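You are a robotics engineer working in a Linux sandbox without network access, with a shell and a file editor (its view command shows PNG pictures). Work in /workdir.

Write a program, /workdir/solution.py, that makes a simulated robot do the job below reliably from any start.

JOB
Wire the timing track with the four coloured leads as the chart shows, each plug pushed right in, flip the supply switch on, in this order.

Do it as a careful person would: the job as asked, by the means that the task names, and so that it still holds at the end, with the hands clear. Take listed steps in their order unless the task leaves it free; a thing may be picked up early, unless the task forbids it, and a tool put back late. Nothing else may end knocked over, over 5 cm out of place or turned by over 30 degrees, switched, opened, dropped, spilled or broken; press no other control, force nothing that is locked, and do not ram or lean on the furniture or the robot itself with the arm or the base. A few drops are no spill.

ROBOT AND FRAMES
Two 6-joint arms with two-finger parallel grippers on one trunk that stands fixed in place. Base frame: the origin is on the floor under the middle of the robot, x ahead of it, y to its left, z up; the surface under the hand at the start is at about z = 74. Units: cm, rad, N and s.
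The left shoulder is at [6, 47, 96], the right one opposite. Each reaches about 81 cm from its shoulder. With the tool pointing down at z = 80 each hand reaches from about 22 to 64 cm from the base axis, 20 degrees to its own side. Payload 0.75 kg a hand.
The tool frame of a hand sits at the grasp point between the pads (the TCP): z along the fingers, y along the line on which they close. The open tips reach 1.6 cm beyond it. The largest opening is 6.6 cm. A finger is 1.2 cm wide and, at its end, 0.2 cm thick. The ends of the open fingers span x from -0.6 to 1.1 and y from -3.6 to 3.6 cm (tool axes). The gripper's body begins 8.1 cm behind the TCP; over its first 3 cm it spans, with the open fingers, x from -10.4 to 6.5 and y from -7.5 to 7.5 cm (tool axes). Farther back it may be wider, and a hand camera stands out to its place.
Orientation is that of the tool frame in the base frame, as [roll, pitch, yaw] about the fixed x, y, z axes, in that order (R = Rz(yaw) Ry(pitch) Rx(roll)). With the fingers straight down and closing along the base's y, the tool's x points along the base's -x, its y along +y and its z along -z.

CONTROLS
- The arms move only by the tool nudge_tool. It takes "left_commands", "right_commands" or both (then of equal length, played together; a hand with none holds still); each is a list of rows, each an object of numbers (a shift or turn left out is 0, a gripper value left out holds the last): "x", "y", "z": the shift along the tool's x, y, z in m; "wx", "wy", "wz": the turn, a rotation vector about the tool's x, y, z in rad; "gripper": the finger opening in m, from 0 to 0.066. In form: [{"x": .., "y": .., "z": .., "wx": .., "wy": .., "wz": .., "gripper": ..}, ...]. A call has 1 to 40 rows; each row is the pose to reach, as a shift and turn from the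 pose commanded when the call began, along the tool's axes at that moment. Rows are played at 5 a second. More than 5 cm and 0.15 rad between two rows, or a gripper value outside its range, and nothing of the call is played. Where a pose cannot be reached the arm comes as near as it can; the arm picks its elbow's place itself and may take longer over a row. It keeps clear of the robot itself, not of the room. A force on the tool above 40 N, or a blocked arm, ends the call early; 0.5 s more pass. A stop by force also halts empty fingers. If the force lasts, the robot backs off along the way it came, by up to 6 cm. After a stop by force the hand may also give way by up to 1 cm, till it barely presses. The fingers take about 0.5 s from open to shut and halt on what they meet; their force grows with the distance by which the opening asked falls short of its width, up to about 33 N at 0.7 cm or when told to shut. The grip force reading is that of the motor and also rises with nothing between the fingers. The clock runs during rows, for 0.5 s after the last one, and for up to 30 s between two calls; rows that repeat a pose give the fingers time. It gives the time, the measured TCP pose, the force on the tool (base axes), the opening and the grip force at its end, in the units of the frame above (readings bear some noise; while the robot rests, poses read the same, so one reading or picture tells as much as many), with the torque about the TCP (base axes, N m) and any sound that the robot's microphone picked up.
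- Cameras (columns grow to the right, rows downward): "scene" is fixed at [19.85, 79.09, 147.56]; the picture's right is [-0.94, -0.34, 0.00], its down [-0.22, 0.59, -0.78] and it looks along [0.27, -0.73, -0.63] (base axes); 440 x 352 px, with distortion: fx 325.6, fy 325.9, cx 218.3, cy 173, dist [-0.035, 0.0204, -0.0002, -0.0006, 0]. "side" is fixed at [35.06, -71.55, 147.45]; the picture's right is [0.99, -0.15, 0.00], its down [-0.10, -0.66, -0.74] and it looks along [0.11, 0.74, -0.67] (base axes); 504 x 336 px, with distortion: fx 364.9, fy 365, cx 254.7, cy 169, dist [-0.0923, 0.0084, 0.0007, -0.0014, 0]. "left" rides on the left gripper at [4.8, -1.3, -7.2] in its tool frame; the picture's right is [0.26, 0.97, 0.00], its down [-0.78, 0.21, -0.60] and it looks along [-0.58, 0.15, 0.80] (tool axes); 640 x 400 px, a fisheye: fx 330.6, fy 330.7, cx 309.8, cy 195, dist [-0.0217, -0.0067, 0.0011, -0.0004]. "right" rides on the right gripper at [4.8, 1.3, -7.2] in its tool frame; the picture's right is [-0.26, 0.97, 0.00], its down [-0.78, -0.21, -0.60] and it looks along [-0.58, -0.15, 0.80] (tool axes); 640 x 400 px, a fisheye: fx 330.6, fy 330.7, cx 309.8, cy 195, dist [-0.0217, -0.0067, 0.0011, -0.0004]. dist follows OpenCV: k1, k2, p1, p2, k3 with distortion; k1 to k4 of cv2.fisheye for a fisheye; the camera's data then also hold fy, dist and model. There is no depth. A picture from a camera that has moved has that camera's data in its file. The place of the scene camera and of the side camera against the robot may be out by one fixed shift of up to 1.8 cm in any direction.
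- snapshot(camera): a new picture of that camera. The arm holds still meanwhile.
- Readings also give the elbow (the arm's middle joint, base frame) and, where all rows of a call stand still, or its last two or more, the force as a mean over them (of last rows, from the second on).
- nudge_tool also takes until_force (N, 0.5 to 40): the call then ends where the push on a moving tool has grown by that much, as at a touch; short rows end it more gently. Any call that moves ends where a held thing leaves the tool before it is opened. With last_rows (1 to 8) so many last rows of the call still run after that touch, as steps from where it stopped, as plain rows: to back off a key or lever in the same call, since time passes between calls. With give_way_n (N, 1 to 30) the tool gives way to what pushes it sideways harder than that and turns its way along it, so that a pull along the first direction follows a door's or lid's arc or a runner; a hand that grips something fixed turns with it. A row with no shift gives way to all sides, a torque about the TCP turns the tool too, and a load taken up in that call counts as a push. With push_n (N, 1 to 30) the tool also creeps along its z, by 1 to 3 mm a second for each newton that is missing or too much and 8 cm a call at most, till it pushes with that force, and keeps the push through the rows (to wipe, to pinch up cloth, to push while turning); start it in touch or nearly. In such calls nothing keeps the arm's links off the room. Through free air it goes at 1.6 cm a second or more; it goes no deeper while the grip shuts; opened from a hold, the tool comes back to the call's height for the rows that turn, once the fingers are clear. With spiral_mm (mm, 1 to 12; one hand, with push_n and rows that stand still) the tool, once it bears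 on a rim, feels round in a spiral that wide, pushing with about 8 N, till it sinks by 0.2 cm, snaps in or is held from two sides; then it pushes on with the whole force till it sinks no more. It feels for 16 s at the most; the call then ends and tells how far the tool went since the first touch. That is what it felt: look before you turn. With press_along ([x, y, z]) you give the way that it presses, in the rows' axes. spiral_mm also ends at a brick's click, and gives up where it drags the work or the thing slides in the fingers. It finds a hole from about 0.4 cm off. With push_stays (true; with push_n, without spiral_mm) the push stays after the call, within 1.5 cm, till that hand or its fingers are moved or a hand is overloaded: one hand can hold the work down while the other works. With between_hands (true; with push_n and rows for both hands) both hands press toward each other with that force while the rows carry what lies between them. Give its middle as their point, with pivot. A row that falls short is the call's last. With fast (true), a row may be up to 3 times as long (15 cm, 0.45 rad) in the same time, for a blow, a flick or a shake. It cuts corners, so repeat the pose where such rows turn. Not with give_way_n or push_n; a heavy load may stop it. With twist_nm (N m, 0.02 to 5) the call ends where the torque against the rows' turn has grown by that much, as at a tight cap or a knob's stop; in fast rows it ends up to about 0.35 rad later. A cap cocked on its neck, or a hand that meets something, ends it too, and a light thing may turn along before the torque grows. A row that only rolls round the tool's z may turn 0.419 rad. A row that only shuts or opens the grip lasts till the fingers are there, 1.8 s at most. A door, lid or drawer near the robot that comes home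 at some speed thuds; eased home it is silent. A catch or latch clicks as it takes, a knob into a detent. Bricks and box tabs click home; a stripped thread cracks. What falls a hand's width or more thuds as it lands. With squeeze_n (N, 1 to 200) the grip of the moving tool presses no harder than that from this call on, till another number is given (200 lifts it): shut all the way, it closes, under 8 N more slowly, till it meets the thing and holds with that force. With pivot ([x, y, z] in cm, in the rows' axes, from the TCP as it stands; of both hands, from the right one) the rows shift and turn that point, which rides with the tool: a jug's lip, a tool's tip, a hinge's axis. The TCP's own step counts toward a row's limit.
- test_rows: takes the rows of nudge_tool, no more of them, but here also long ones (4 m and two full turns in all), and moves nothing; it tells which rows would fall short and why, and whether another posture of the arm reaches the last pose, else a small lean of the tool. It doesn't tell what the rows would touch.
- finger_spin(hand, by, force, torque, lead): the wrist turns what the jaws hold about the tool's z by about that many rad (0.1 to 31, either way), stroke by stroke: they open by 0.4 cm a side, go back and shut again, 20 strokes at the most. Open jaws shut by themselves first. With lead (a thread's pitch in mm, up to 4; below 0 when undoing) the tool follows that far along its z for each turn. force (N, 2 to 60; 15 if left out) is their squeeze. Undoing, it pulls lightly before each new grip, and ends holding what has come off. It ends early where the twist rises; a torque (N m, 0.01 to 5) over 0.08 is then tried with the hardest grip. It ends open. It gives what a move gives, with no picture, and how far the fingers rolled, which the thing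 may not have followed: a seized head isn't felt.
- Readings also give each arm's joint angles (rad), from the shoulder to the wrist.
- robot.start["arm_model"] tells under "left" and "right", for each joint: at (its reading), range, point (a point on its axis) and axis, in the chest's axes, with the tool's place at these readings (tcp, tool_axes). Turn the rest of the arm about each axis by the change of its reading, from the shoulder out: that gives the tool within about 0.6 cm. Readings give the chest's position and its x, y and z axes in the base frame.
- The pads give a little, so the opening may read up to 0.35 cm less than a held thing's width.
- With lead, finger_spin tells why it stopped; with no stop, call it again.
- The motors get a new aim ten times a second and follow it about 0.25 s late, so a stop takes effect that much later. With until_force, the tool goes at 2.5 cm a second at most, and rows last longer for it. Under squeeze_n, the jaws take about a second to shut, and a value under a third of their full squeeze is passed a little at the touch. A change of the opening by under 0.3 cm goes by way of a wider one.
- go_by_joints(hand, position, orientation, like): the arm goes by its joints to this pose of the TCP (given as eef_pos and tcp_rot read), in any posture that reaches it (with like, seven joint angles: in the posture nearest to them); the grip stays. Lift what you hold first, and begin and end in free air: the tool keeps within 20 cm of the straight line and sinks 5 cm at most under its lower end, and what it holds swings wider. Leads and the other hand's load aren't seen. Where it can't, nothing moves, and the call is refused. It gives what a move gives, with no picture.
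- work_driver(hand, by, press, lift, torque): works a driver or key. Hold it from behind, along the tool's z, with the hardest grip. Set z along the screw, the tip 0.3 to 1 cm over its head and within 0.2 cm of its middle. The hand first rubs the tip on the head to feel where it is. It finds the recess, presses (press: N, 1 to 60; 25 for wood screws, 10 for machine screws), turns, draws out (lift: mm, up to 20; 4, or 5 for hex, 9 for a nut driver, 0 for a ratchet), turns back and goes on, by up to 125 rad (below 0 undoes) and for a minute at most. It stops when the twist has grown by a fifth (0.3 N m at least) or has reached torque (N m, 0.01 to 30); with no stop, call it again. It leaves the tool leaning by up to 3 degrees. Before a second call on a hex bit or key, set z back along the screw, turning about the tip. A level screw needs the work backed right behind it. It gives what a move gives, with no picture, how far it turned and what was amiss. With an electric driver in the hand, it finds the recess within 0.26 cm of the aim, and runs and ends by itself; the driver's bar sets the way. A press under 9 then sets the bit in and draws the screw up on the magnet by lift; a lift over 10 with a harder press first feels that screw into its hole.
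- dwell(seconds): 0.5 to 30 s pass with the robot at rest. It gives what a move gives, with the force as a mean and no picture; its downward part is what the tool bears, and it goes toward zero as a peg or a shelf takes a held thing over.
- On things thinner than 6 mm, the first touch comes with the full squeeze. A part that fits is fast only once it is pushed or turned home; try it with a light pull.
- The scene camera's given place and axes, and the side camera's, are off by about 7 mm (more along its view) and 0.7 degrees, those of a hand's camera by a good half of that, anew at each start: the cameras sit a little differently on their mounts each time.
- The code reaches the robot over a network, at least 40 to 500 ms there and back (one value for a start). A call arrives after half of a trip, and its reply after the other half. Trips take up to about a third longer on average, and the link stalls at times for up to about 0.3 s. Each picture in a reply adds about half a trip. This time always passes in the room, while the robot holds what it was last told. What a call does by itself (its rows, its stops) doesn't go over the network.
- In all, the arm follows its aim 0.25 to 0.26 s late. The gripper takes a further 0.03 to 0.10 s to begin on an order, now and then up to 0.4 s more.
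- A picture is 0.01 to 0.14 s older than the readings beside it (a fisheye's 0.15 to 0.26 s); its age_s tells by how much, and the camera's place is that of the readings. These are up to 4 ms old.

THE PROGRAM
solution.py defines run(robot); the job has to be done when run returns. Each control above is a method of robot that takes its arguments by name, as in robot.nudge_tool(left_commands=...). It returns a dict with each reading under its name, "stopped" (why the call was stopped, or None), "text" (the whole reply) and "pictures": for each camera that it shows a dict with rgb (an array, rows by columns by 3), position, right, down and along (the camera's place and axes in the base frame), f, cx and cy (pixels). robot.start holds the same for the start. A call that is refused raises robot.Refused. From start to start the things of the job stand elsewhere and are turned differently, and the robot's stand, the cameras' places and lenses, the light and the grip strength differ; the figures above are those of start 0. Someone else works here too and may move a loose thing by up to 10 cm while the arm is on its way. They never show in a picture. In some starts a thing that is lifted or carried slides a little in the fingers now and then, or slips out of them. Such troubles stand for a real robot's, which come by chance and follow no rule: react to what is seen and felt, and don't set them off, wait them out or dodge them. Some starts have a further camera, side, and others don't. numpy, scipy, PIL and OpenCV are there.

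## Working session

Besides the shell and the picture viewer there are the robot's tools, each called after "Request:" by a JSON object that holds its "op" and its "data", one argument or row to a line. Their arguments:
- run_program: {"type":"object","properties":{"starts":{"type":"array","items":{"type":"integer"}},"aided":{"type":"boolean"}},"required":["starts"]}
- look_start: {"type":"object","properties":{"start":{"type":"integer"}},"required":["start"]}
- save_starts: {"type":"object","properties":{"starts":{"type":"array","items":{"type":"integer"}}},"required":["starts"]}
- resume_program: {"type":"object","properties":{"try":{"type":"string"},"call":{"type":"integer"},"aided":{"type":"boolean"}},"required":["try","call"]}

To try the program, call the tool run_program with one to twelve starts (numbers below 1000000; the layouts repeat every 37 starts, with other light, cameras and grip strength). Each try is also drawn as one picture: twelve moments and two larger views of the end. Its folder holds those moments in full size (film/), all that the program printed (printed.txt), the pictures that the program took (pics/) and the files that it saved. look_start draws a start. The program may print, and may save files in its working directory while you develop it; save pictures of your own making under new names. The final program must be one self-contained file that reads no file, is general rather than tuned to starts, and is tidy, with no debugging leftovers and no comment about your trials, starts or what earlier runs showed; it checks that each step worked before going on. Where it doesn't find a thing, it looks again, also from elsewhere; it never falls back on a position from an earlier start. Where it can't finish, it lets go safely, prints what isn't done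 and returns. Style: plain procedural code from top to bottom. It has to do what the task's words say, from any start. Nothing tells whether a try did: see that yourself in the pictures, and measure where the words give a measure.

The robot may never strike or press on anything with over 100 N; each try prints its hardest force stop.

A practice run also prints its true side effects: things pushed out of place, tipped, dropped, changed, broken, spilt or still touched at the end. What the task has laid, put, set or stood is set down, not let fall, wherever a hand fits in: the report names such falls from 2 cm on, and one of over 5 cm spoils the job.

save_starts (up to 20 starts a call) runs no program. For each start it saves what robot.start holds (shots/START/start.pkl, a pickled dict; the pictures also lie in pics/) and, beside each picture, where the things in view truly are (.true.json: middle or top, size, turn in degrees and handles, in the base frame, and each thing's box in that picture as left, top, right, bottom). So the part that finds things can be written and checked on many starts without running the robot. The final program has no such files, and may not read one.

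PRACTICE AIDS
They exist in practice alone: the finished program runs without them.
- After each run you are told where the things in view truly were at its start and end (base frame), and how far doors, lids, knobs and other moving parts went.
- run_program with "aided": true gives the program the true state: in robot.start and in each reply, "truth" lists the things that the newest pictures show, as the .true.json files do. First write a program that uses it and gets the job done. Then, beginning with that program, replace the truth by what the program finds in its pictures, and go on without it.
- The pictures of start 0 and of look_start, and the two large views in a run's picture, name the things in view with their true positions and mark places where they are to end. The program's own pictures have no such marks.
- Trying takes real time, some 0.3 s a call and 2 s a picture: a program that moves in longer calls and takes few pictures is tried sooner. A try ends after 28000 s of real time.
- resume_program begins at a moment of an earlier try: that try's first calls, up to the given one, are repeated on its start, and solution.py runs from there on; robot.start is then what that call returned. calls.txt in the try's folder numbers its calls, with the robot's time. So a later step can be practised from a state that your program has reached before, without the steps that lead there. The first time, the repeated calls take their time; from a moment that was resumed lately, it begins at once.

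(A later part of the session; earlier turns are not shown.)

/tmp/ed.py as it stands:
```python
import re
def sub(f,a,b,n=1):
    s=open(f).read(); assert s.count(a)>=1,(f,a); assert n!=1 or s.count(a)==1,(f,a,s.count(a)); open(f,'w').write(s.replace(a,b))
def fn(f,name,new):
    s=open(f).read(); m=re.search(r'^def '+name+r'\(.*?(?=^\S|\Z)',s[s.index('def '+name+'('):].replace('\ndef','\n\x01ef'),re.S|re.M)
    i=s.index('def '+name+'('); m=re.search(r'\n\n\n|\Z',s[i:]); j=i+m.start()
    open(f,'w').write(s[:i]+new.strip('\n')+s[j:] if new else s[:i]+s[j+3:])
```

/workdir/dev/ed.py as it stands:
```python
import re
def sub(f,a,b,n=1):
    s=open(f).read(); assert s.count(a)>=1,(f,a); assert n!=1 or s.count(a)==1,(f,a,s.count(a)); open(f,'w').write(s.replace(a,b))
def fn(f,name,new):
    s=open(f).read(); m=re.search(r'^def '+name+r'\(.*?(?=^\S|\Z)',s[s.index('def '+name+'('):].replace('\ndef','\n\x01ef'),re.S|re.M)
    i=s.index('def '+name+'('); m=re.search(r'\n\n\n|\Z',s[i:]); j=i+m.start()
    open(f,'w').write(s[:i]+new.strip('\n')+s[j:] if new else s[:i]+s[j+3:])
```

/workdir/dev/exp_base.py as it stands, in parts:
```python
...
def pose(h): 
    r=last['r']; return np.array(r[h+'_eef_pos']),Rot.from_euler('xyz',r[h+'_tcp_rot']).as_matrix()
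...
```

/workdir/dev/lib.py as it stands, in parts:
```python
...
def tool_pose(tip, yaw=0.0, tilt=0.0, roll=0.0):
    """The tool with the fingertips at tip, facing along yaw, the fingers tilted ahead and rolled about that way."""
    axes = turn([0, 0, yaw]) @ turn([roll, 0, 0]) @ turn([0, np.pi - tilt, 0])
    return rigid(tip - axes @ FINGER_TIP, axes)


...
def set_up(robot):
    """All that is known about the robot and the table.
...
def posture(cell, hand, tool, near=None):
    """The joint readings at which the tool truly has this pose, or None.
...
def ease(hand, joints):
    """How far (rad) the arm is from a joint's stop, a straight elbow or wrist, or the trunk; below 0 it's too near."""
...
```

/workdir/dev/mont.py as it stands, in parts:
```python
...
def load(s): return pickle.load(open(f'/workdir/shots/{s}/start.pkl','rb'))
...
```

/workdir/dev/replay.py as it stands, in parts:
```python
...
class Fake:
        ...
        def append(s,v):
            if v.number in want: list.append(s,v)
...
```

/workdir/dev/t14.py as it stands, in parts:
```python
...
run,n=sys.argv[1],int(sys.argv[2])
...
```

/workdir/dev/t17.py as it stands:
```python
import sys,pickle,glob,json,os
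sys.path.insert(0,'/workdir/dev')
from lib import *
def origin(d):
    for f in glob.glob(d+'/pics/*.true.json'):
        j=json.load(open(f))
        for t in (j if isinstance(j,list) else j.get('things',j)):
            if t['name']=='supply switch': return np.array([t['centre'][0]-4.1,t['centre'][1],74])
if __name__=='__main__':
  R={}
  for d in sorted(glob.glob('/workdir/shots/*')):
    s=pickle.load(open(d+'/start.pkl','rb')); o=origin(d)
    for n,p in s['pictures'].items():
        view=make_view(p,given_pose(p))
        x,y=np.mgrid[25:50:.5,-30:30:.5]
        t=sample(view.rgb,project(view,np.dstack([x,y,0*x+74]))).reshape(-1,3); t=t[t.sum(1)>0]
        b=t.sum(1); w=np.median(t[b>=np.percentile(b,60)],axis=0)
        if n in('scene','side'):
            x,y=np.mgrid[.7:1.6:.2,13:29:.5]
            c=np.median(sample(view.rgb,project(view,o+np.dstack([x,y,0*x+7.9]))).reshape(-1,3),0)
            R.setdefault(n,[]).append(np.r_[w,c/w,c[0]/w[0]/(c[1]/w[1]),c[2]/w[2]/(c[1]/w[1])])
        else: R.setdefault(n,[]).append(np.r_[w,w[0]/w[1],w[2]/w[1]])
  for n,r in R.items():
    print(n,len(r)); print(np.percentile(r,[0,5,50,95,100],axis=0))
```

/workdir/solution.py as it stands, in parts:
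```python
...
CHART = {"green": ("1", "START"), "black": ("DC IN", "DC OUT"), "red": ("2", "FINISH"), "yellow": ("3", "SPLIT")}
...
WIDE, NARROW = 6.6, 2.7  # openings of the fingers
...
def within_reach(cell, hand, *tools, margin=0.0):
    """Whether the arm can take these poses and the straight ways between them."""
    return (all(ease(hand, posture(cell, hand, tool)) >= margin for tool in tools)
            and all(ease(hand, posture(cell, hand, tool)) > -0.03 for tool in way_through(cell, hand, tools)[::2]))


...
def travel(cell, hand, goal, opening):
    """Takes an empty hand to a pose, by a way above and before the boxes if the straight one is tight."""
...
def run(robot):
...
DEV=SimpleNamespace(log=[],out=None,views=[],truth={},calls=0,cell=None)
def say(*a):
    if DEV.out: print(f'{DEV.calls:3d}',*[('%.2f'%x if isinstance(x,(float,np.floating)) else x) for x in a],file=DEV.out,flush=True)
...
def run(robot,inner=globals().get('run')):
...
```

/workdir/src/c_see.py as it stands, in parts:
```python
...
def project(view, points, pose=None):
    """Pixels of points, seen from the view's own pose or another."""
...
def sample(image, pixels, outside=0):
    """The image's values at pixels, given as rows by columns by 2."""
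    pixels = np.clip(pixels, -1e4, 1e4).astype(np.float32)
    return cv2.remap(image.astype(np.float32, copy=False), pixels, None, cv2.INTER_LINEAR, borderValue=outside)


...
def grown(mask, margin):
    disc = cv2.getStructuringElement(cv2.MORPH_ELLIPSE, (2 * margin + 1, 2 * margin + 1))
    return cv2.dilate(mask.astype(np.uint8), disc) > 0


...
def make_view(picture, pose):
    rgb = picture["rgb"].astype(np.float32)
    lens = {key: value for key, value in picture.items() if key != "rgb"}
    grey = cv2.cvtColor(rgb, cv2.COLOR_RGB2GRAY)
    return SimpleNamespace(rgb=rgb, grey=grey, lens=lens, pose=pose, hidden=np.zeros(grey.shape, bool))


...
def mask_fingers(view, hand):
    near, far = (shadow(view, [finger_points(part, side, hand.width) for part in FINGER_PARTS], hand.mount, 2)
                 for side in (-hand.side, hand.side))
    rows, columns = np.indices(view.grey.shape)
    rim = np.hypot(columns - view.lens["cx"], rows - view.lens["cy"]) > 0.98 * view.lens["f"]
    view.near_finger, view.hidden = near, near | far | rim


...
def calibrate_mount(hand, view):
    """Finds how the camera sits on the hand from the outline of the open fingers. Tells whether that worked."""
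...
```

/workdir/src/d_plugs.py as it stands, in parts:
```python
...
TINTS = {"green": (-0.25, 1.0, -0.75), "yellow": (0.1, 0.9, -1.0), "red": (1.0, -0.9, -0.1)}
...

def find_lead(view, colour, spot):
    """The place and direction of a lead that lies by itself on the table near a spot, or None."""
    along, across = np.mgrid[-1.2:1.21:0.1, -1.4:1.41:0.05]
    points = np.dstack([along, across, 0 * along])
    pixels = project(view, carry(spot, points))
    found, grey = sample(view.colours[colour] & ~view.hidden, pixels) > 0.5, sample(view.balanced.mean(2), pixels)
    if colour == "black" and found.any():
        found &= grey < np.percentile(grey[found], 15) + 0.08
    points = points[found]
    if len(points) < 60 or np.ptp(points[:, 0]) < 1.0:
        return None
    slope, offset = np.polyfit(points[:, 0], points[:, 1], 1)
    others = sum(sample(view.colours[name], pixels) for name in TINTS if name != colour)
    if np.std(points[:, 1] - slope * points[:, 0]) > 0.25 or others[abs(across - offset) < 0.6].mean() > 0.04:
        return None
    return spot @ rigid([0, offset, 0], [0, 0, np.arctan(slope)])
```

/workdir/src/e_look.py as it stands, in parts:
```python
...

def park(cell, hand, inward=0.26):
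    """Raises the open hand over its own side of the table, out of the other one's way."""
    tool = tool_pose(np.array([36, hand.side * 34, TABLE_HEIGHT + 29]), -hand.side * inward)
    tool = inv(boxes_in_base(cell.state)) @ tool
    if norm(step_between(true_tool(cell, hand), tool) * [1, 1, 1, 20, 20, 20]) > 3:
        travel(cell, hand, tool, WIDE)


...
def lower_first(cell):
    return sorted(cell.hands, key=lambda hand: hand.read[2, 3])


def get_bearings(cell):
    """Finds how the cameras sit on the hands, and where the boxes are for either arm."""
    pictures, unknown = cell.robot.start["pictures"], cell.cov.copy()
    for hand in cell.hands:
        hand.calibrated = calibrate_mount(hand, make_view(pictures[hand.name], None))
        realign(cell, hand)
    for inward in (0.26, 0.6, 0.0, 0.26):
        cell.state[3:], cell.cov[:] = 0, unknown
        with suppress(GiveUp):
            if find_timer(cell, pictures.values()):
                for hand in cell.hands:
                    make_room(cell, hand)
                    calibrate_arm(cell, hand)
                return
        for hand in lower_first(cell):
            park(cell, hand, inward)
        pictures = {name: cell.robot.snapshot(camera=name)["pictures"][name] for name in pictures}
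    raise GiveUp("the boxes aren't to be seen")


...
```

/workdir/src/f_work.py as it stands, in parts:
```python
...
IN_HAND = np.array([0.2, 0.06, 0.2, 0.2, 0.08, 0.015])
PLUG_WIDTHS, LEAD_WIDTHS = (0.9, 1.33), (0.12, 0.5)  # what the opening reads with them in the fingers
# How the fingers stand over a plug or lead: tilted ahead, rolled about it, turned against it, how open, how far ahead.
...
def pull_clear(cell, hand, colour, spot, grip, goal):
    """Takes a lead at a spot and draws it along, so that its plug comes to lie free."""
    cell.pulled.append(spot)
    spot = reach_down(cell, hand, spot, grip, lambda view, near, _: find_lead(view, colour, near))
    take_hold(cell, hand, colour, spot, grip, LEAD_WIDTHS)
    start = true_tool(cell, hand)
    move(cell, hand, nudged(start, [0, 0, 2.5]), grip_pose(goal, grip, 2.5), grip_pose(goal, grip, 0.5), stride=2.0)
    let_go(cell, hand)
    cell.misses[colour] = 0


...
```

View /workdir/view/a.png

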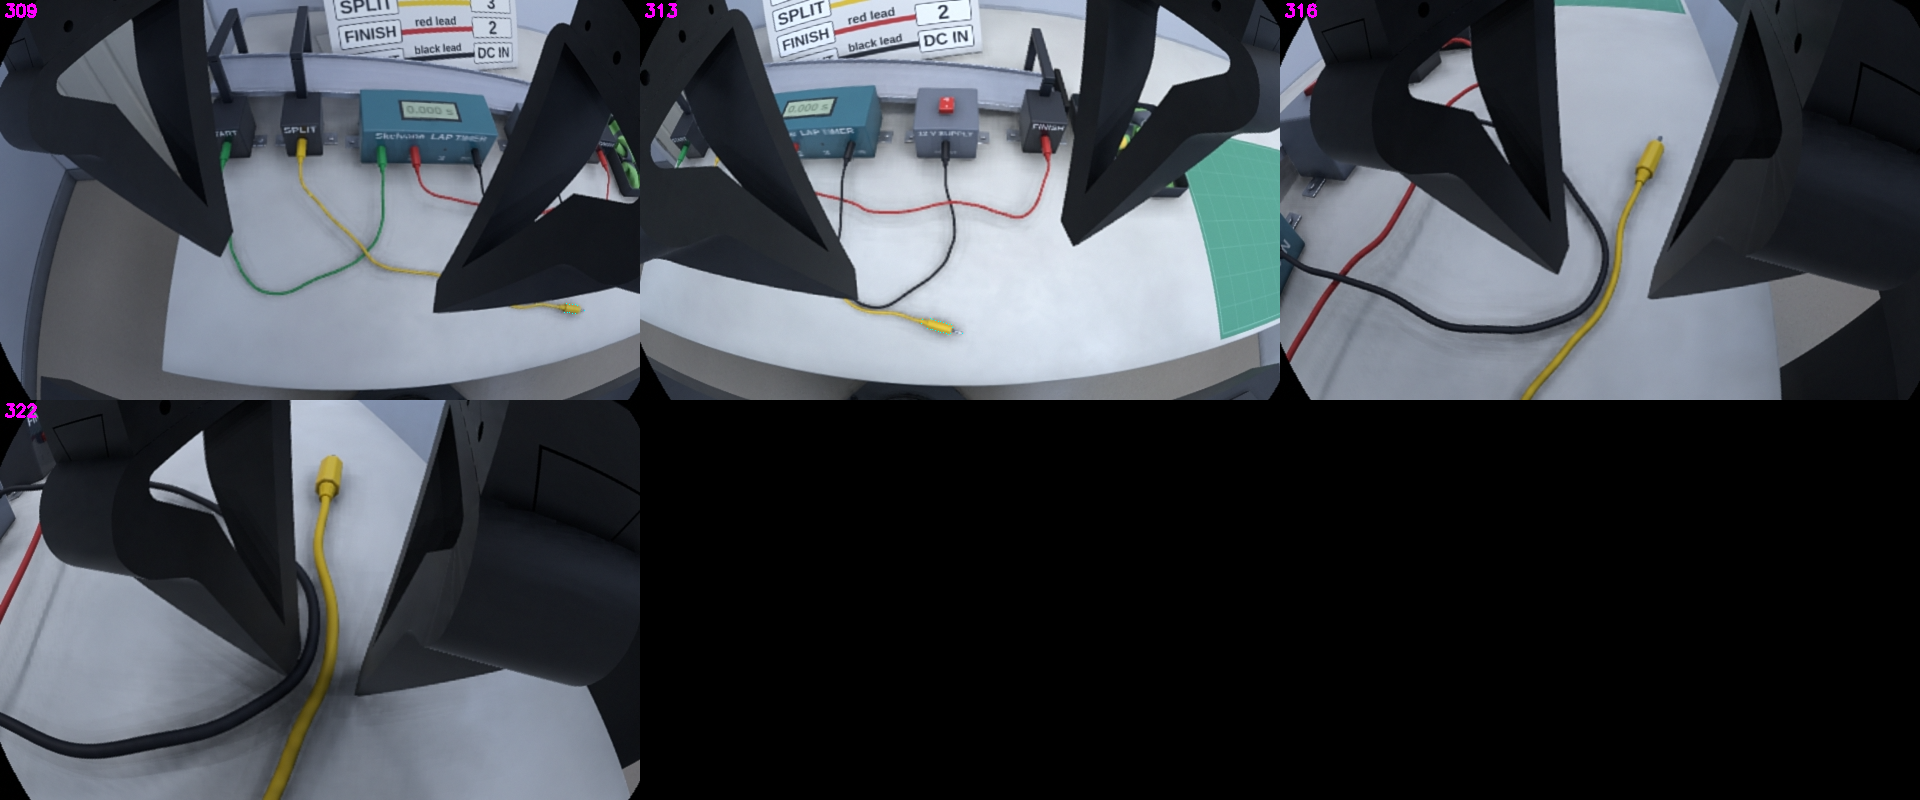

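```bash
cd /workdir; python3 - <<'E'
import glob,re
W=[];P=[]
for f in sorted(glob.glob('runs/0[23]*/trace.txt')):
    L=open(f).read().split('\n'); kind=None
    for i,l in enumerate(L):
        if ' STEP ' in l: kind='pull' in l; got=False; g=l
        m=re.search(r' w (\d\.\d+)',l)
        if m and kind is not None and not got and ' mv ' in l and float(m[1])<(0.7 if kind else 1.4) and ' 5 tip' in l:
            got=True; n=re.search(r' w (\d\.\d+)',L[i+1]); (W if kind else P).append((float(m[1]),float(n[1]) if n else -1,f[5:18],l.split()[0]))
print(len(W),[w[:2] for w in sorted(W)]); print(sorted(W)[-6:]); print(len(P),sorted(P)[:5],sorted(P)[-8:])
E
cd dev; cat t14.py | head -30; CODE=/workdir/runs/034_start232/solution.py python3 t14.py 034_start232 313 | tail -2
```

```text
123 [(0.11, -1), (0.14, 0.16), (0.17, 0.17), (0.18, 0.17), (0.18, 0.18), (0.18, 0.18), (0.18, 0.18), (0.19, 0.19), (0.19, 0.19), (0.19, 0.19), (0.19, 0.19), (0.19, 0.19), (0.19, 0.19), (0.19, 0.19), (0.2, 0.2), (0.2, 0.2), (0.2, 0.2), (0.21, 0.16), (0.21, 0.2), (0.21, 0.21), (0.21, 0.21), (0.22, 0.22), (0.22, 0.22), (0.22, 0.22), (0.22, 0.22), (0.22, 0.22), (0.22, 0.22), (0.22, 0.22), (0.23, 0.23), (0.23, 0.23), (0.23, 0.23), (0.23, 0.23), (0.23, 0.23), (0.23, 0.23), (0.23, 0.23), (0.23, 0.23), (0.24, 0.21), (0.24, 0.24), (0.24, 0.24), (0.24, 0.24), (0.24, 0.24), (0.24, 0.24), (0.24, 0.24), (0.24, 0.24), (0.24, 0.24), (0.24, 0.24), (0.25, 0.25), (0.25, 0.25), (0.25, 0.25), (0.25, 0.25), (0.25, 0.25), (0.25, 0.25), (0.25, 0.25), (0.25, 0.27), (0.25, 0.27), (0.26, 0.22), (0.26, 0.26), (0.26, 0.26), (0.26, 0.26), (0.26, 0.26), (0.26, 0.26), (0.26, 0.26), (0.26, 0.26), (0.26, 0.26), (0.26, 0.26), (0.26, 0.26), (0.26, 0.26), (0.26, 0.26), (0.26, 0.26), (0.27, 0.27), (0.27, 0.27), (0.27, 0.27), (0.27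, 0.27), (0.27, 0.27), (0.27, 0.27), (0.27, 0.27), (0.27, 0.27), (0.27, 0.27), (0.27, 0.27), (0.27, 0.27), (0.27, 0.27), (0.27, 0.28), (0.27, 0.3), (0.27, 0.3), (0.28, 0.28), (0.28, 0.28), (0.28, 0.28), (0.28, 0.28), (0.28, 0.28), (0.28, 0.28), (0.28, 0.28), (0.28, 0.28), (0.28, 0.28), (0.28, 0.28), (0.28, 0.28), (0.28, 0.29), (0.29, 0.25), (0.29, 0.27), (0.29, 0.28), (0.29, 0.29), (0.29, 0.29), (0.29, 0.29), (0.29, 0.29), (0.29, 0.29), (0.29, 0.29), (0.3, 0.26), (0.3, 0.29), (0.3, 0.3), (0.3, 0.3), (0.3, 0.3), (0.3, 0.3), (0.3, 0.3), (0.3, 0.3), (0.3, 0.3), (0.3, 0.3), (0.31, 0.31), (0.31, 0.33), (0.32, 0.3), (0.49, 0.72), (0.6, 0.21), (0.61, 0.28), (0.64, 0.0), (0.68, 0.03)]
[(0.32, 0.3, '034_start235/', '204'), (0.49, 0.72, '034_start232/', '323'), (0.6, 0.21, '024_start140/', '324'), (0.61, 0.28, '023_start110/', '411'), (0.64, 0.0, '024_start140/', '346'), (0.68, 0.03, '024_start140/', '366')]
280 [(1.03, 1.04, '023_start110/', '60'), (1.05, 1.05, '020_start100/', '282'), (1.05, 1.05, '023_start110/', '432'), (1.06, 1.06, '023_start79/t', '87'), (1.06, 1.06, '024_start140/', '164')] [(1.18, 1.11, '034_start223/', '321'), (1.18, 1.17, '024_start140/', '224'), (1.18, 1.18, '024_start133/', '464'), (1.18, 1.18, '024_start135/', '159'), (1.18, 1.18, '034_start231/', '31'), (1.18, 1.18, '034_start239/', '109'), (1.2, 1.2, '031_start181/', '322'), (1.21, 1.17, '031_start184/', '225')]
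import os; os.environ['KEEP']='1'
from loose import *
run,n=sys.argv[1],int(sys.argv[2])
for i,c,sv in surveys(run,n):
    if i==n: sv()
im=np.ones(c.plan['red'].shape+(3,))*255
for k,col in dict(black=(0,0,0),red=(255,0,0),green=(0,160,0),yellow=(230,190,0)).items(): a=c.plan[k][...,None]; im=im*(1-a)+a*col
im=cv2.resize(im[::-1,::-1].astype(np.uint8),(1280,480),interpolation=cv2.INTER_NEAREST)
vs=[]
for v in DEV.views[-4:]:
    r=v.rgb.copy(); r[v.colours['black']&~v.hidden]=[200,0,200]; r[v.hidden]=r[v.hidden]*.7+[0,0,60]; vs.append(r[::-1,::-1].astype(np.uint8))
cv2.imwrite('/workdir/view/a.png',np.vstack([im,np.hstack([vs[1],vs[3]])])[...,::-1])
```

View /workdir/view/a.png

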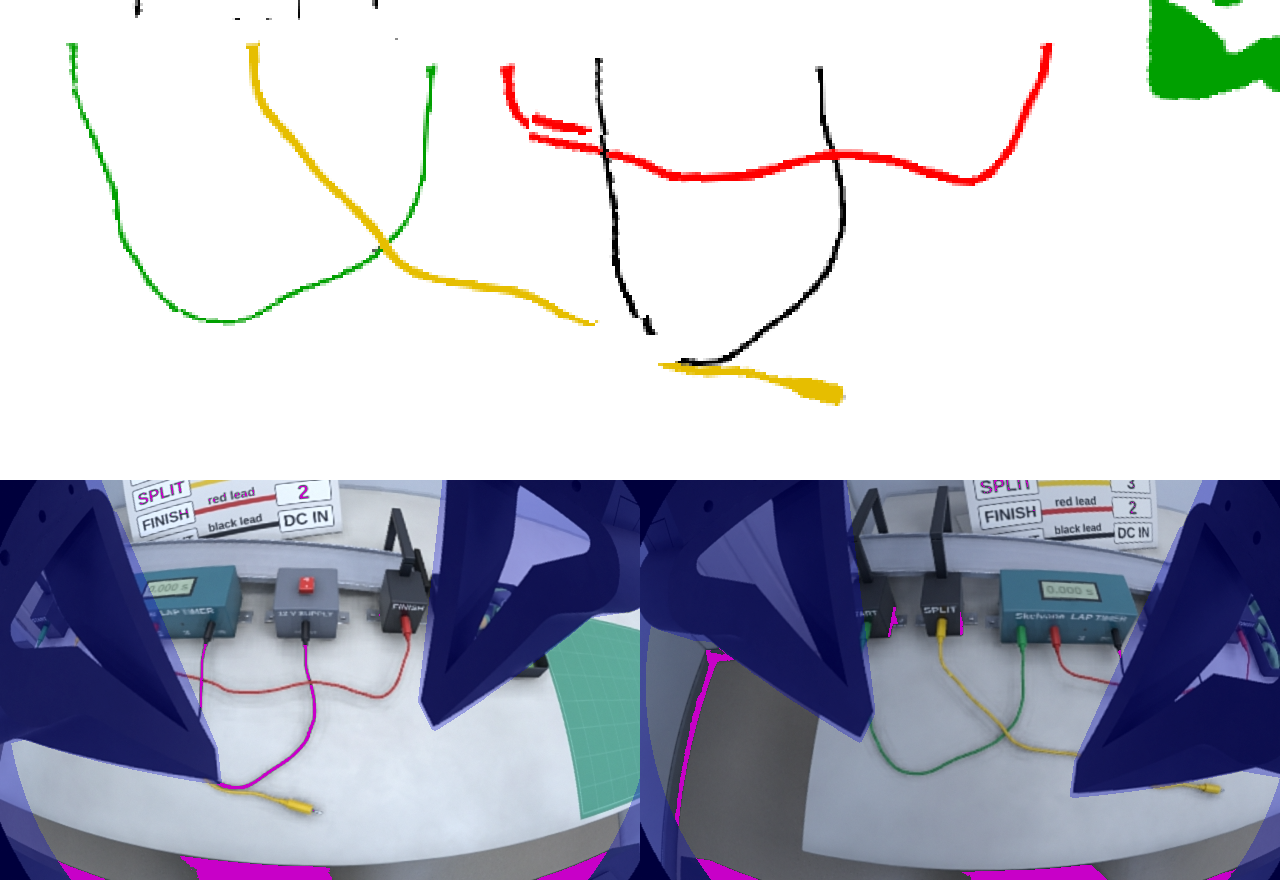

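```bash
cd /workdir/dev; cat > t20.py <<'E'
from t17 import *
x,y=np.mgrid[-31:2.5:.5,-27:53:.5]; places=np.dstack([x,y,0*x+.3])
C=[]
for n in range(5000,5024):
    s=pickle.load(open(f'/workdir/shots/{n}/start.pkl','rb')); cell=set_up(SimpleNamespace(start=s)); V=[]
    for h in cell.hands:
        v=make_view(s['pictures'][h.name],None); ok=calibrate_mount(h,v); mask_fingers(v,h); v.h=grown(v.hidden,6).astype(np.float32); V.append((h,v))
        if not ok: print('mount fail',n,h.name)
    C.append(V)
def cover(poses):
    M=[]
    for V in C:
        near=0*x+99
        for h,v in V:
            for ahead,side,yaw,tilt in poses:
                v.pose=tool_pose(np.array([ahead,16+h.side*side,32]),-h.side*yaw,tilt)@h.mount
                d=norm(places-v.pose[:3,3],axis=2); near=np.where(sample(v.h,project(v,places),1)<.01,np.minimum(d,near),near)
        M.append(near)
    return np.array(M)
if __name__=='__main__':
  ims=[]
  for poses in eval(sys.argv[1]):
    M=cover(poses); print(poses,(M>56).mean().round(4),np.minimum(M,56).mean().round(1))
    a=cv2.applyColorMap(np.clip((np.minimum(M,56).mean(0)-40)*16,0,255).astype(np.uint8),cv2.COLORMAP_JET); b=np.dstack([((M>56).mean(0)**.5*255).astype(np.uint8)]*3)
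    ims.append(cv2.resize(np.hstack([a[::-1,::-1],b[::-1,::-1]]),None,fx=3,fy=3))
  cv2.imwrite('/workdir/view/a.png',np.vstack(ims))
E
python3 t20.py "[[(-16.5,18,.26,.03),(-26,18,.26,-.16)],[(-16.5,18,.26,.03),(-26,12,.26,-.16)],[(-16.5,12,.26,.03),(-26,18,.26,-.16)],[(-16.5,19,.26,.03),(-26,12,.1,-.16)],[(-16.5,18,.26,.03),(-26,17,0,-.16)]]"
```

```text
[(-16.5, 18, 0.26, 0.03), (-26, 18, 0.26, -0.16)] 0.0073 44.1
[(-16.5, 18, 0.26, 0.03), (-26, 12, 0.26, -0.16)] 0.0044 44.3
[(-16.5, 12, 0.26, 0.03), (-26, 18, 0.26, -0.16)] 0.0108 44.5
[(-16.5, 19, 0.26, 0.03), (-26, 12, 0.1, -0.16)] 0.0032 44.3
[(-16.5, 18, 0.26, 0.03), (-26, 17, 0, -0.16)] 0.0259 44.2
```

View /workdir/view/a.png

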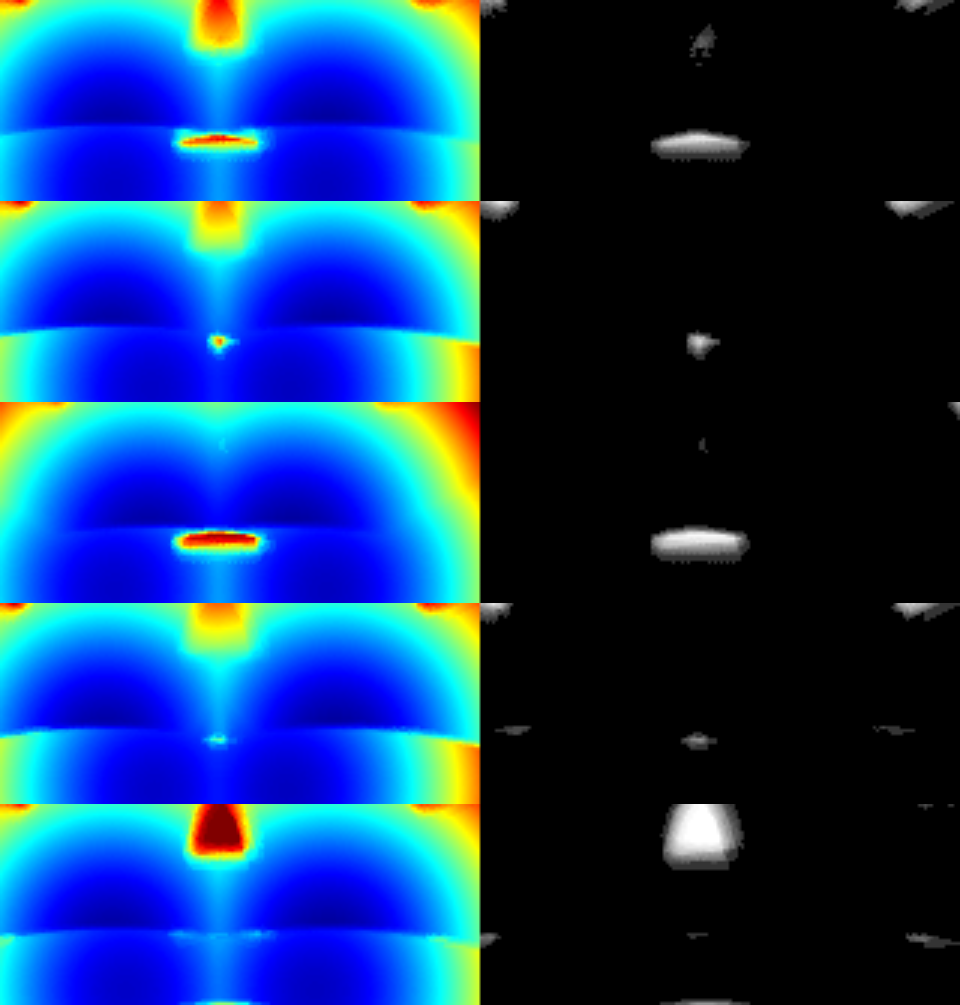

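```bash
cd /workdir/dev; python3 t20.py "[[(-17,20,.26,-.08),(-26,13,.26,-.16)],[(-17,20,.26,-.08),(-26,13,.15,-.16)],[(-16.5,19,.26,-.12),(-26,14,.26,-.16)],[(-16,20,.26,-.16),(-26,13,.26,-.16)],[(-16,13,.26,-.12),(-26,19,.26,-.16)]]"
```

```text
[(-17, 20, 0.26, -0.08), (-26, 13, 0.26, -0.16)] 0.021 44.3
[(-17, 20, 0.26, -0.08), (-26, 13, 0.15, -0.16)] 0.0211 44.3
[(-16.5, 19, 0.26, -0.12), (-26, 14, 0.26, -0.16)] 0.0281 44.3
[(-16, 20, 0.26, -0.16), (-26, 13, 0.26, -0.16)] 0.0284 44.3
[(-16, 13, 0.26, -0.12), (-26, 19, 0.26, -0.16)] 0.0118 44.4
```

View /workdir/view/a.png

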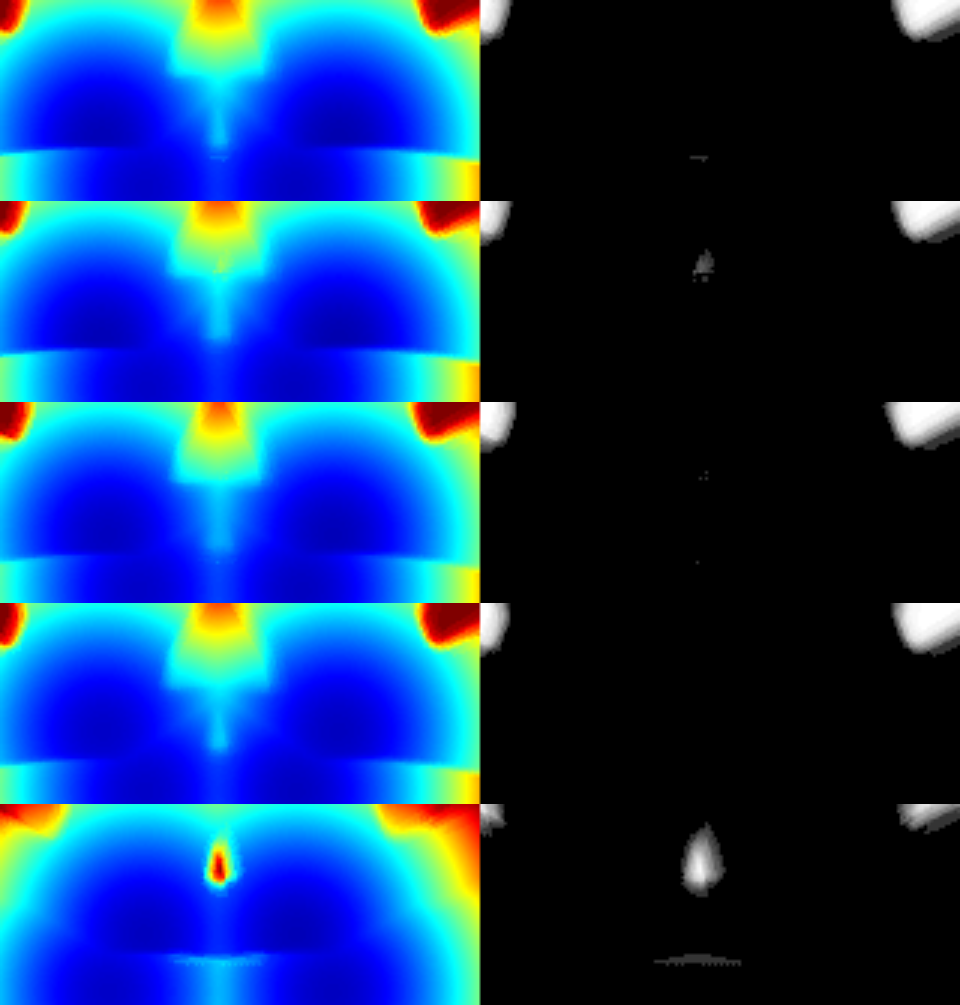

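```bash
cd /workdir/dev; sed -i 's/            for ahead,side,yaw,tilt in poses:/            for ahead,side,yaw,tilt in poses[:2]+(poses[2:] if h.side==SIDE else []):/; s/^C=\[\]/C=[]; SIDE=int(os.environ.get("SIDE",1))/' t20.py; python3 t20.py "[[(-16.5,18,.26,.03),(-26,18,.26,-.16),(-19,6,.26,-.1)],[(-16.5,20,.2,.03),(-26,18,.26,-.16),(-19,6,.26,-.1)],[(-16.5,21,.15,.03),(-26,18,.26,-.16),(-18,5,.26,-.12)],[(-16.5,20,.26,.03),(-26,20,.26,-.16),(-19,5,.26,-.1)]]"
python3 - <<'E'
from t17 import *
s=pickle.load(open(f'/workdir/shots/0/start.pkl','rb')); cell=set_up(SimpleNamespace(start=s))
for o in ((55,-13),(55,-8),(50,-23),(50,-18),(50,-13)):
    cell.state[:3]=*o,74
    print(o,np.array([[ease(h,posture(cell,h,tool_pose(np.array([a,16+h.side*(sd+aside),32]),-h.side*(.26+.02*aside),t))) for h in cell.hands for a,sd,t in ((-19,6,-.1),(-16.5,19,.03),(-26,18,-.16))] for aside in (0,3,6,9,12)]).min(0))
E
```

```text
[(-16.5, 18, 0.26, 0.03), (-26, 18, 0.26, -0.16), (-19, 6, 0.26, -0.1)] 0.0011 43.7
[(-16.5, 20, 0.2, 0.03), (-26, 18, 0.26, -0.16), (-19, 6, 0.26, -0.1)] 0.0046 43.6
[(-16.5, 21, 0.15, 0.03), (-26, 18, 0.26, -0.16), (-18, 5, 0.26, -0.12)] 0.0057 43.6
[(-16.5, 20, 0.26, 0.03), (-26, 20, 0.26, -0.16), (-19, 5, 0.26, -0.1)] 0.0008 43.6
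(55, -13) [ 0.04  0.4   0.37 -1.    0.29  0.33]
(55, -8) [ 0.22  0.47  0.39 -1.    0.16  0.24]
(50, -23) [-1.    0.3   0.34  0.31  0.54  0.37]
(50, -18) [-0.08  0.41  0.38  0.16  0.47  0.39]
(50, -13) [ 0.2   0.49  0.38 -1.    0.39  0.38]
```

View /workdir/view/a.png

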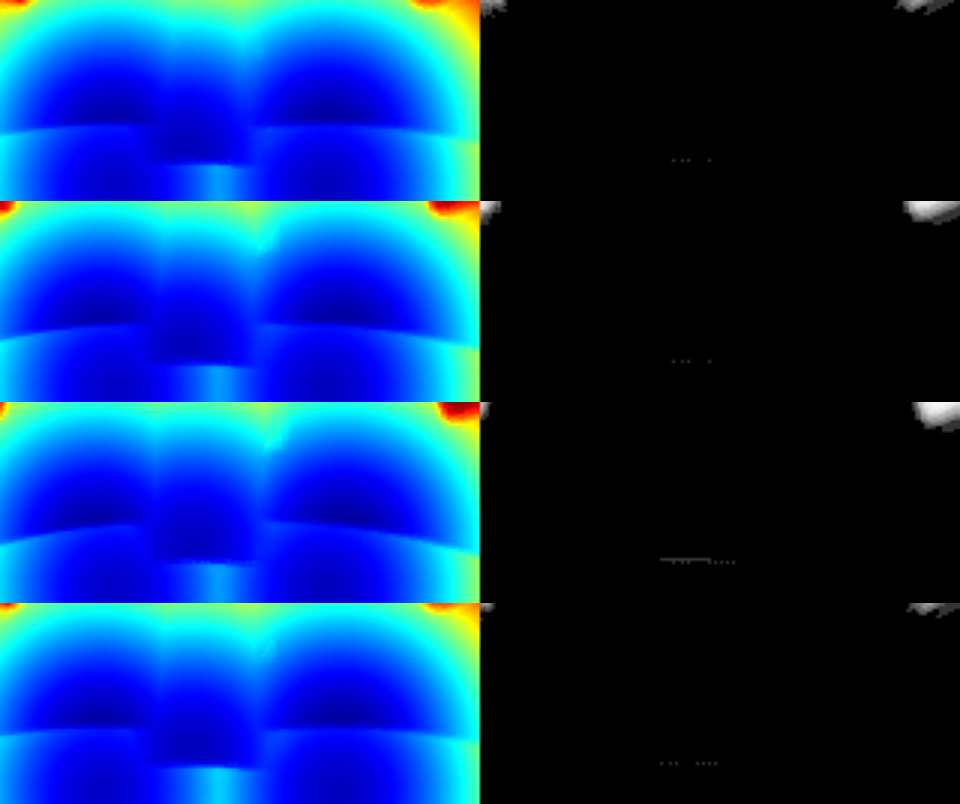

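```bash
cd /workdir/src; python3 - <<'E'
import sys; sys.path.insert(0,'/workdir/dev')
from ed import *
sub('e_look.py','''    for hand in lower_first(cell):
        for ahead, tilt in ((-16.5, 0.03), (-26, -0.16)):
            tip = np.array([ahead, 16 + hand.side * (18 + aside), 32])
            travel(cell, hand, tool_pose(tip, -hand.side * (0.26 + 0.02 * aside), tilt), WIDE)
''','''    for hand, (ahead, outward, tilt) in product(lower_first(cell), OVERVIEWS):
        tip = np.array([ahead, 16 + hand.side * (outward + aside), 32])
        tool = tool_pose(tip, -hand.side * (0.26 + 0.02 * aside), tilt)
        if within_reach(cell, hand, tool, margin=0.05):
            travel(cell, hand, tool, WIDE)
''')
sub('e_look.py','''

def park(''','''# From where a hand looks down on the table: x of the fingertips, how far to its own side of the middle, and its tilt.
OVERVIEWS = [(-21, 7, -0.08), (-16.5, 19, 0.03), (-26, 19, -0.16)]


def park(''')
sub('f_work.py','(0.12, 0.5)','(0.12, 0.39)')
sub('d_plugs.py','''    others = sum(sample(view.colours[name], pixels) for name in TINTS if name != colour)
    if np.std(points[:, 1] - slope * points[:, 0]) > 0.25 or others[abs(across - offset) < 0.6].mean() > 0.04:
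''','''    others = np.any([view.colours[name] for name in CHART if name != colour], axis=0) & ~grown(view.hidden, 4)
    beside = sample(others, pixels)[abs(across - offset - slope * along) < 0.8].mean()
    say('beside', beside)  #D
    if np.std(points[:, 1] - slope * points[:, 0]) > 0.25 or beside > 0.04:
''')
E
sed -n 1,22p e_look.py; cd /workdir; dev/build.sh; cat dev/loose.py; cat > dev/t21.py <<'E'
import sys; sys.path.insert(0,'/workdir/dev')
import replay as R, lib, re, glob, numpy as np, importlib.util, pickle, os
for d in sorted(glob.glob('/workdir/runs/'+sys.argv[1]+'*')):
    T=open(d+'/trace.txt').read(); ns=[int(x) for x in re.findall(r'(\d+) STEP .*pull_clear',T)]
    if not ns: continue
    os.environ['KEEP']='1'; os.chdir('/tmp')
    sp=importlib.util.spec_from_file_location('m',d+'/solution.py'); m=importlib.util.module_from_spec(sp); sp.loader.exec_module(m)
    class K(list):
        def append(s,v): pass
    m.DEV.views=K(); old=m.find_lead; out=[]
    lib.say=lambda *a: out.append((m.DEV.calls,round(float(a[1]),2)))
    def fl(v,c,s): lib.find_lead(v,c,s); return old(v,c,s)
    m.find_lead=fl
    try: m.run(R.Fake(pickle.load(open(d+'/log.pkl','rb')),max(ns)+14))
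    except R.Done: pass
    print(d[-12:],len(out),[o for o in out if o[1]>0.005],flush=True)
E
cd dev; (timeout 560 python3 t21.py 034 > /tmp/o1 2>&1 &) ; timeout 560 python3 t21.py 031; cat /tmp/o1
```

```text
# ---------------------------------------------------------------- looking around

TILT = 0.35  # of the fingers, ahead from the vertical
PLAN_STEP = 0.2  # cm between the points of the plan of the table
# From where each hand reads the print at first: x, y and z of the fingertips, and the way it faces.
LOOKOUTS = {
    "left": [(-13, 27, 10, -0.26), (-10, 36, 7, 0.3), (-15, 33, 12, -0.4), (-13, 24, 11, 0.0), (-12, 42, 10, 0.0)],
    "right": [(-13, 2, 10, 0.26), (-10, 3, 7, 0.7), (-15, 6, 12, 0.5), (-13, -3, 11, 0.4), (-12, 9, 10, 0.3)],
}
# From where a hand looks down on the table: x of the fingertips, how far to its own side of the middle, and its tilt.
OVERVIEWS = [(-21, 7, -0.08), (-16.5, 19, 0.03), (-26, 19, -0.16)]


def park(cell, hand, inward=0.26):
    """Raises the open hand over its own side of the table, out of the other one's way."""
    tool = tool_pose(np.array([36, hand.side * 34, TABLE_HEIGHT + 29]), -hand.side * inward)
    tool = inv(boxes_in_base(cell.state)) @ tool
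    if norm(step_between(true_tool(cell, hand), tool) * [1, 1, 1, 20, 20, 20]) > 3:
        travel(cell, hand, tool, WIDE)


def make_room(cell, hand):
"""loose.py RUN: plays a log under the current code, whatever its calls were; gives the cell at survey ends"""
import sys,pickle,time,re; sys.path.insert(0,'/workdir/dev')
import lib; from lib import *
def surveys(run,upto=9999):
    L=pickle.load(open(f'/workdir/runs/{run}/log.pkl','rb')); st=L[0][2]
    tr=open(f'/workdir/runs/{run}/trace.txt').read().split('\n')
    ends=sorted({int(l.split()[0]) for l in tr if 'crowd' in l or 'STEP' in l})
    got={int(l.split()[0]):re.search('RESULT (.*) (left|right)',l)[1] for l in tr if 'RESULT' in l and l.endswith('True')}
    cell=set_up(SimpleNamespace(start=st)); find_timer(cell,st['pictures'].values())
    for h in cell.hands: calibrate_mount(h,make_view(st['pictures'][h.name],None))
    snaps=[]
    for i,l in enumerate(L[:upto+1]):
        if i in got: cell.seated[got[i]]=[c for c in CHART if got[i] in CHART[c]][0]
        if l[0] in('nudge_tool','go_by_joints'): take_readings(cell,l[2]); last=l[2]
        if l[0]=='snapshot' and l[1]['camera'] in('left','right'):
            snaps.append((l[1]['camera'],last,l[2]))
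            if len(snaps)<=4: cell.robot.snapshot=lambda camera:l[2]; look_at_boxes(cell,cell.hands[l[1]['camera']=='right'])
        if i in ends:
            Q=snaps[-4:]
            def tv(cell,hand,*a):
                q=[q for q in Q if q[0]==hand.name][0]; Q[:]=[x for x in Q if x is not q]; take_readings(cell,q[1]); cell.robot.snapshot=lambda camera:q[2]
            lib.travel=tv; DEV.calls=i
            yield i,cell,(lambda:survey(cell,0))
if __name__=='__main__':
    order=None
    for i,cell,sv in surveys(sys.argv[1]):
        DEV.out=None; t=time.time(); sv(); plugs=sum(cell.loose.values(),[]); order=order or order_of_work(cell); t1=time.time(); DEV.out=sys.stdout
        print(i,*[f'{p.colour[0]}{p.pose[:2,3].round(0)}{plug_crowding(cell,p):.2f}' for p in plugs]); choose_step(cell,order); print('   t %.1f %.1f'%(t1-t,time.time()-t1))
    print(order)
031_start150 6 []
031_start151 15 [(87, 0.04), (102, 0.02), (104, 0.04), (107, 0.06), (312, 0.03)]
031_start155 9 [(62, 0.05), (140, 0.06), (216, 0.06)]
031_start156 3 []
031_start163 9 [(111, 0.03)]
031_start175 18 [(130, 0.05)]
031_start177 18 [(110, 0.05), (132, 0.04), (361, 0.09), (380, 0.12)]
031_start178 9 [(137, 0.02)]
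031_start179 3 [(119, 0.05)]
031_start181 21 [(107, 0.03), (126, 0.04), (146, 0.01), (376, 0.05)]
031_start184 3 []
034_start222 6 [(259, 0.04)]
034_start223 30 [(93, 0.08), (115, 0.05), (166, 0.03), (427, 0.02)]
034_start226 6 []
034_start228 12 [(128, 0.01)]
034_start231 6 [(261, 0.1)]
034_start232 21 [(119, 0.02), (316, 0.15), (320, 0.17), (322, 0.38), (523, 0.04)]
034_start235 8 []
034_start236 12 [(134, 0.01), (295, 0.06)]
```

```bash
cd /workdir/src; python3 - <<'E'
import sys; sys.path.insert(0,'/workdir/dev')
from ed import *
sub('d_plugs.py','''def find_lead(view, colour, spot):
    """The place and direction of a lead that lies by itself on the table near a spot, or None."""''','''def find_lead(view, colour, spot, close):
    """The place and direction of a lead that lies by itself on the table near a spot, or None.

    From close by, the fingers' shadows can't be told from a black neighbour.
    """''')
sub('d_plugs.py','''    others = np.any([view.colours[name] for name in CHART if name != colour], axis=0) & ~grown(view.hidden, 4)
    beside = sample(others, pixels)[''','''    others = np.any([view.colours[name] for name in (TINTS if close else CHART) if name != colour], axis=0)
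    beside = sample(others & ~grown(view.hidden, 4), pixels)[''')
sub('f_work.py','lambda view, near, _: find_lead(view, colour, near)','lambda view, near, close: find_lead(view, colour, near, close)')
E
cd /workdir; for a in "031_start151 87 104 107" "031_start155 62 140 216" "031_start177 110 361 380" "034_start223 93 115" "034_start231 261" "034_start236 295" "031_start181 376"; do set -- $a; r=$1; shift; for n in $@; do dev/tr $r $((n-1)) $((n-1)) mv | cut -c1-45; done; done; dev/ss 034_start238
```

```text
 86 mv l 3 tip [-6.06 12.79 0.05] yaw -68 err
103 mv l 4 tip [-20.84 45.67 1.97] yaw -99 er
106 mv l 2 tip [-20.77 45.63 0.] yaw -99 err 
 61 mv l 5 tip [-14.44 37.08 0.19] yaw 100 er
139 mv l 2 tip [-13.87 20.19 0.06] yaw -74 er
215 mv l 5 tip [-22.41 18.65 0.15] yaw -108 e
109 mv r 5 tip [-23.41 -7.59 0.34] yaw 71 err
360 mv l 2 tip [-19.64 12.79 0.03] yaw -61 er
379 mv l 5 tip [-21.14 20.51 0.1] yaw -58 err
 92 mv l 2 tip [-9.83 13.32 -0.05] yaw -76 er
114 mv l 2 tip [-11. 32.24 -0.07] yaw -68 err
260 mv l 5 tip [-18.67 18.19 0.08] yaw -118 e
294 mv l 5 tip [-18.4 18.67 0.08] yaw -119 er
375 mv l 2 tip [-19.03 18.19 0.03] yaw -86 er
== 034_start238 24:START.l 53:FINISH.r 82:1.l 111:2/pull.l 132:2.l 161:DC OUT/pull.l 181:DC IN/pull.l 203:DC OUT.r 
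    218 RESULT DC OUT right [-0.28 0.09 0.07] [0.03 0.06 0.03] [0.02 0.06 0.06] False
 
    227 RESULT DC OUT right [-0.17 0.03 0.11] [-0.02 0.06 0.09] [-0.02 0.06 0.12] False
 
    236 RESULT DC OUT right [-0.23 0.03 0.08] [-0.06 0.05 0.07] [-0.06 0.06 0.09] False
 
    244 RESULT DC OUT right [-0.19 0.06 0.12] [0.03 0.07 0.1] [0.03 0.08 0.11] False
 
    252 RESULT DC OUT right [-0.08 0.07 0.14] [0.09 0.07 0.13] [0.08 0.08 0.14] False
 
    259 RESULT DC OUT right [-0.23 0.07 0.08] [-0.03 0.05 0.1] [-0.03 0.05 0.12] False
 
    265 RESULT DC OUT right [-0.07 0.23 0.14] [0.07 0.42 -0.] [0.04 0.46 0.03] False
 
    266 SETBACK the plug doesn't go into DC OUT
 285:DC OUT.r 315:SPLIT.l 
    332 RESULT SPLIT left [-0.22 -0.07 0.05] [0.18 -0.21 0.12] [0.15 -0.23 0.08] False
 356:DC IN/pull.l 377:DC IN.l 407:3/pull.l 427:3/pull.l 447:3.l 492 END real 753 cpu 54 sim 735.40
```

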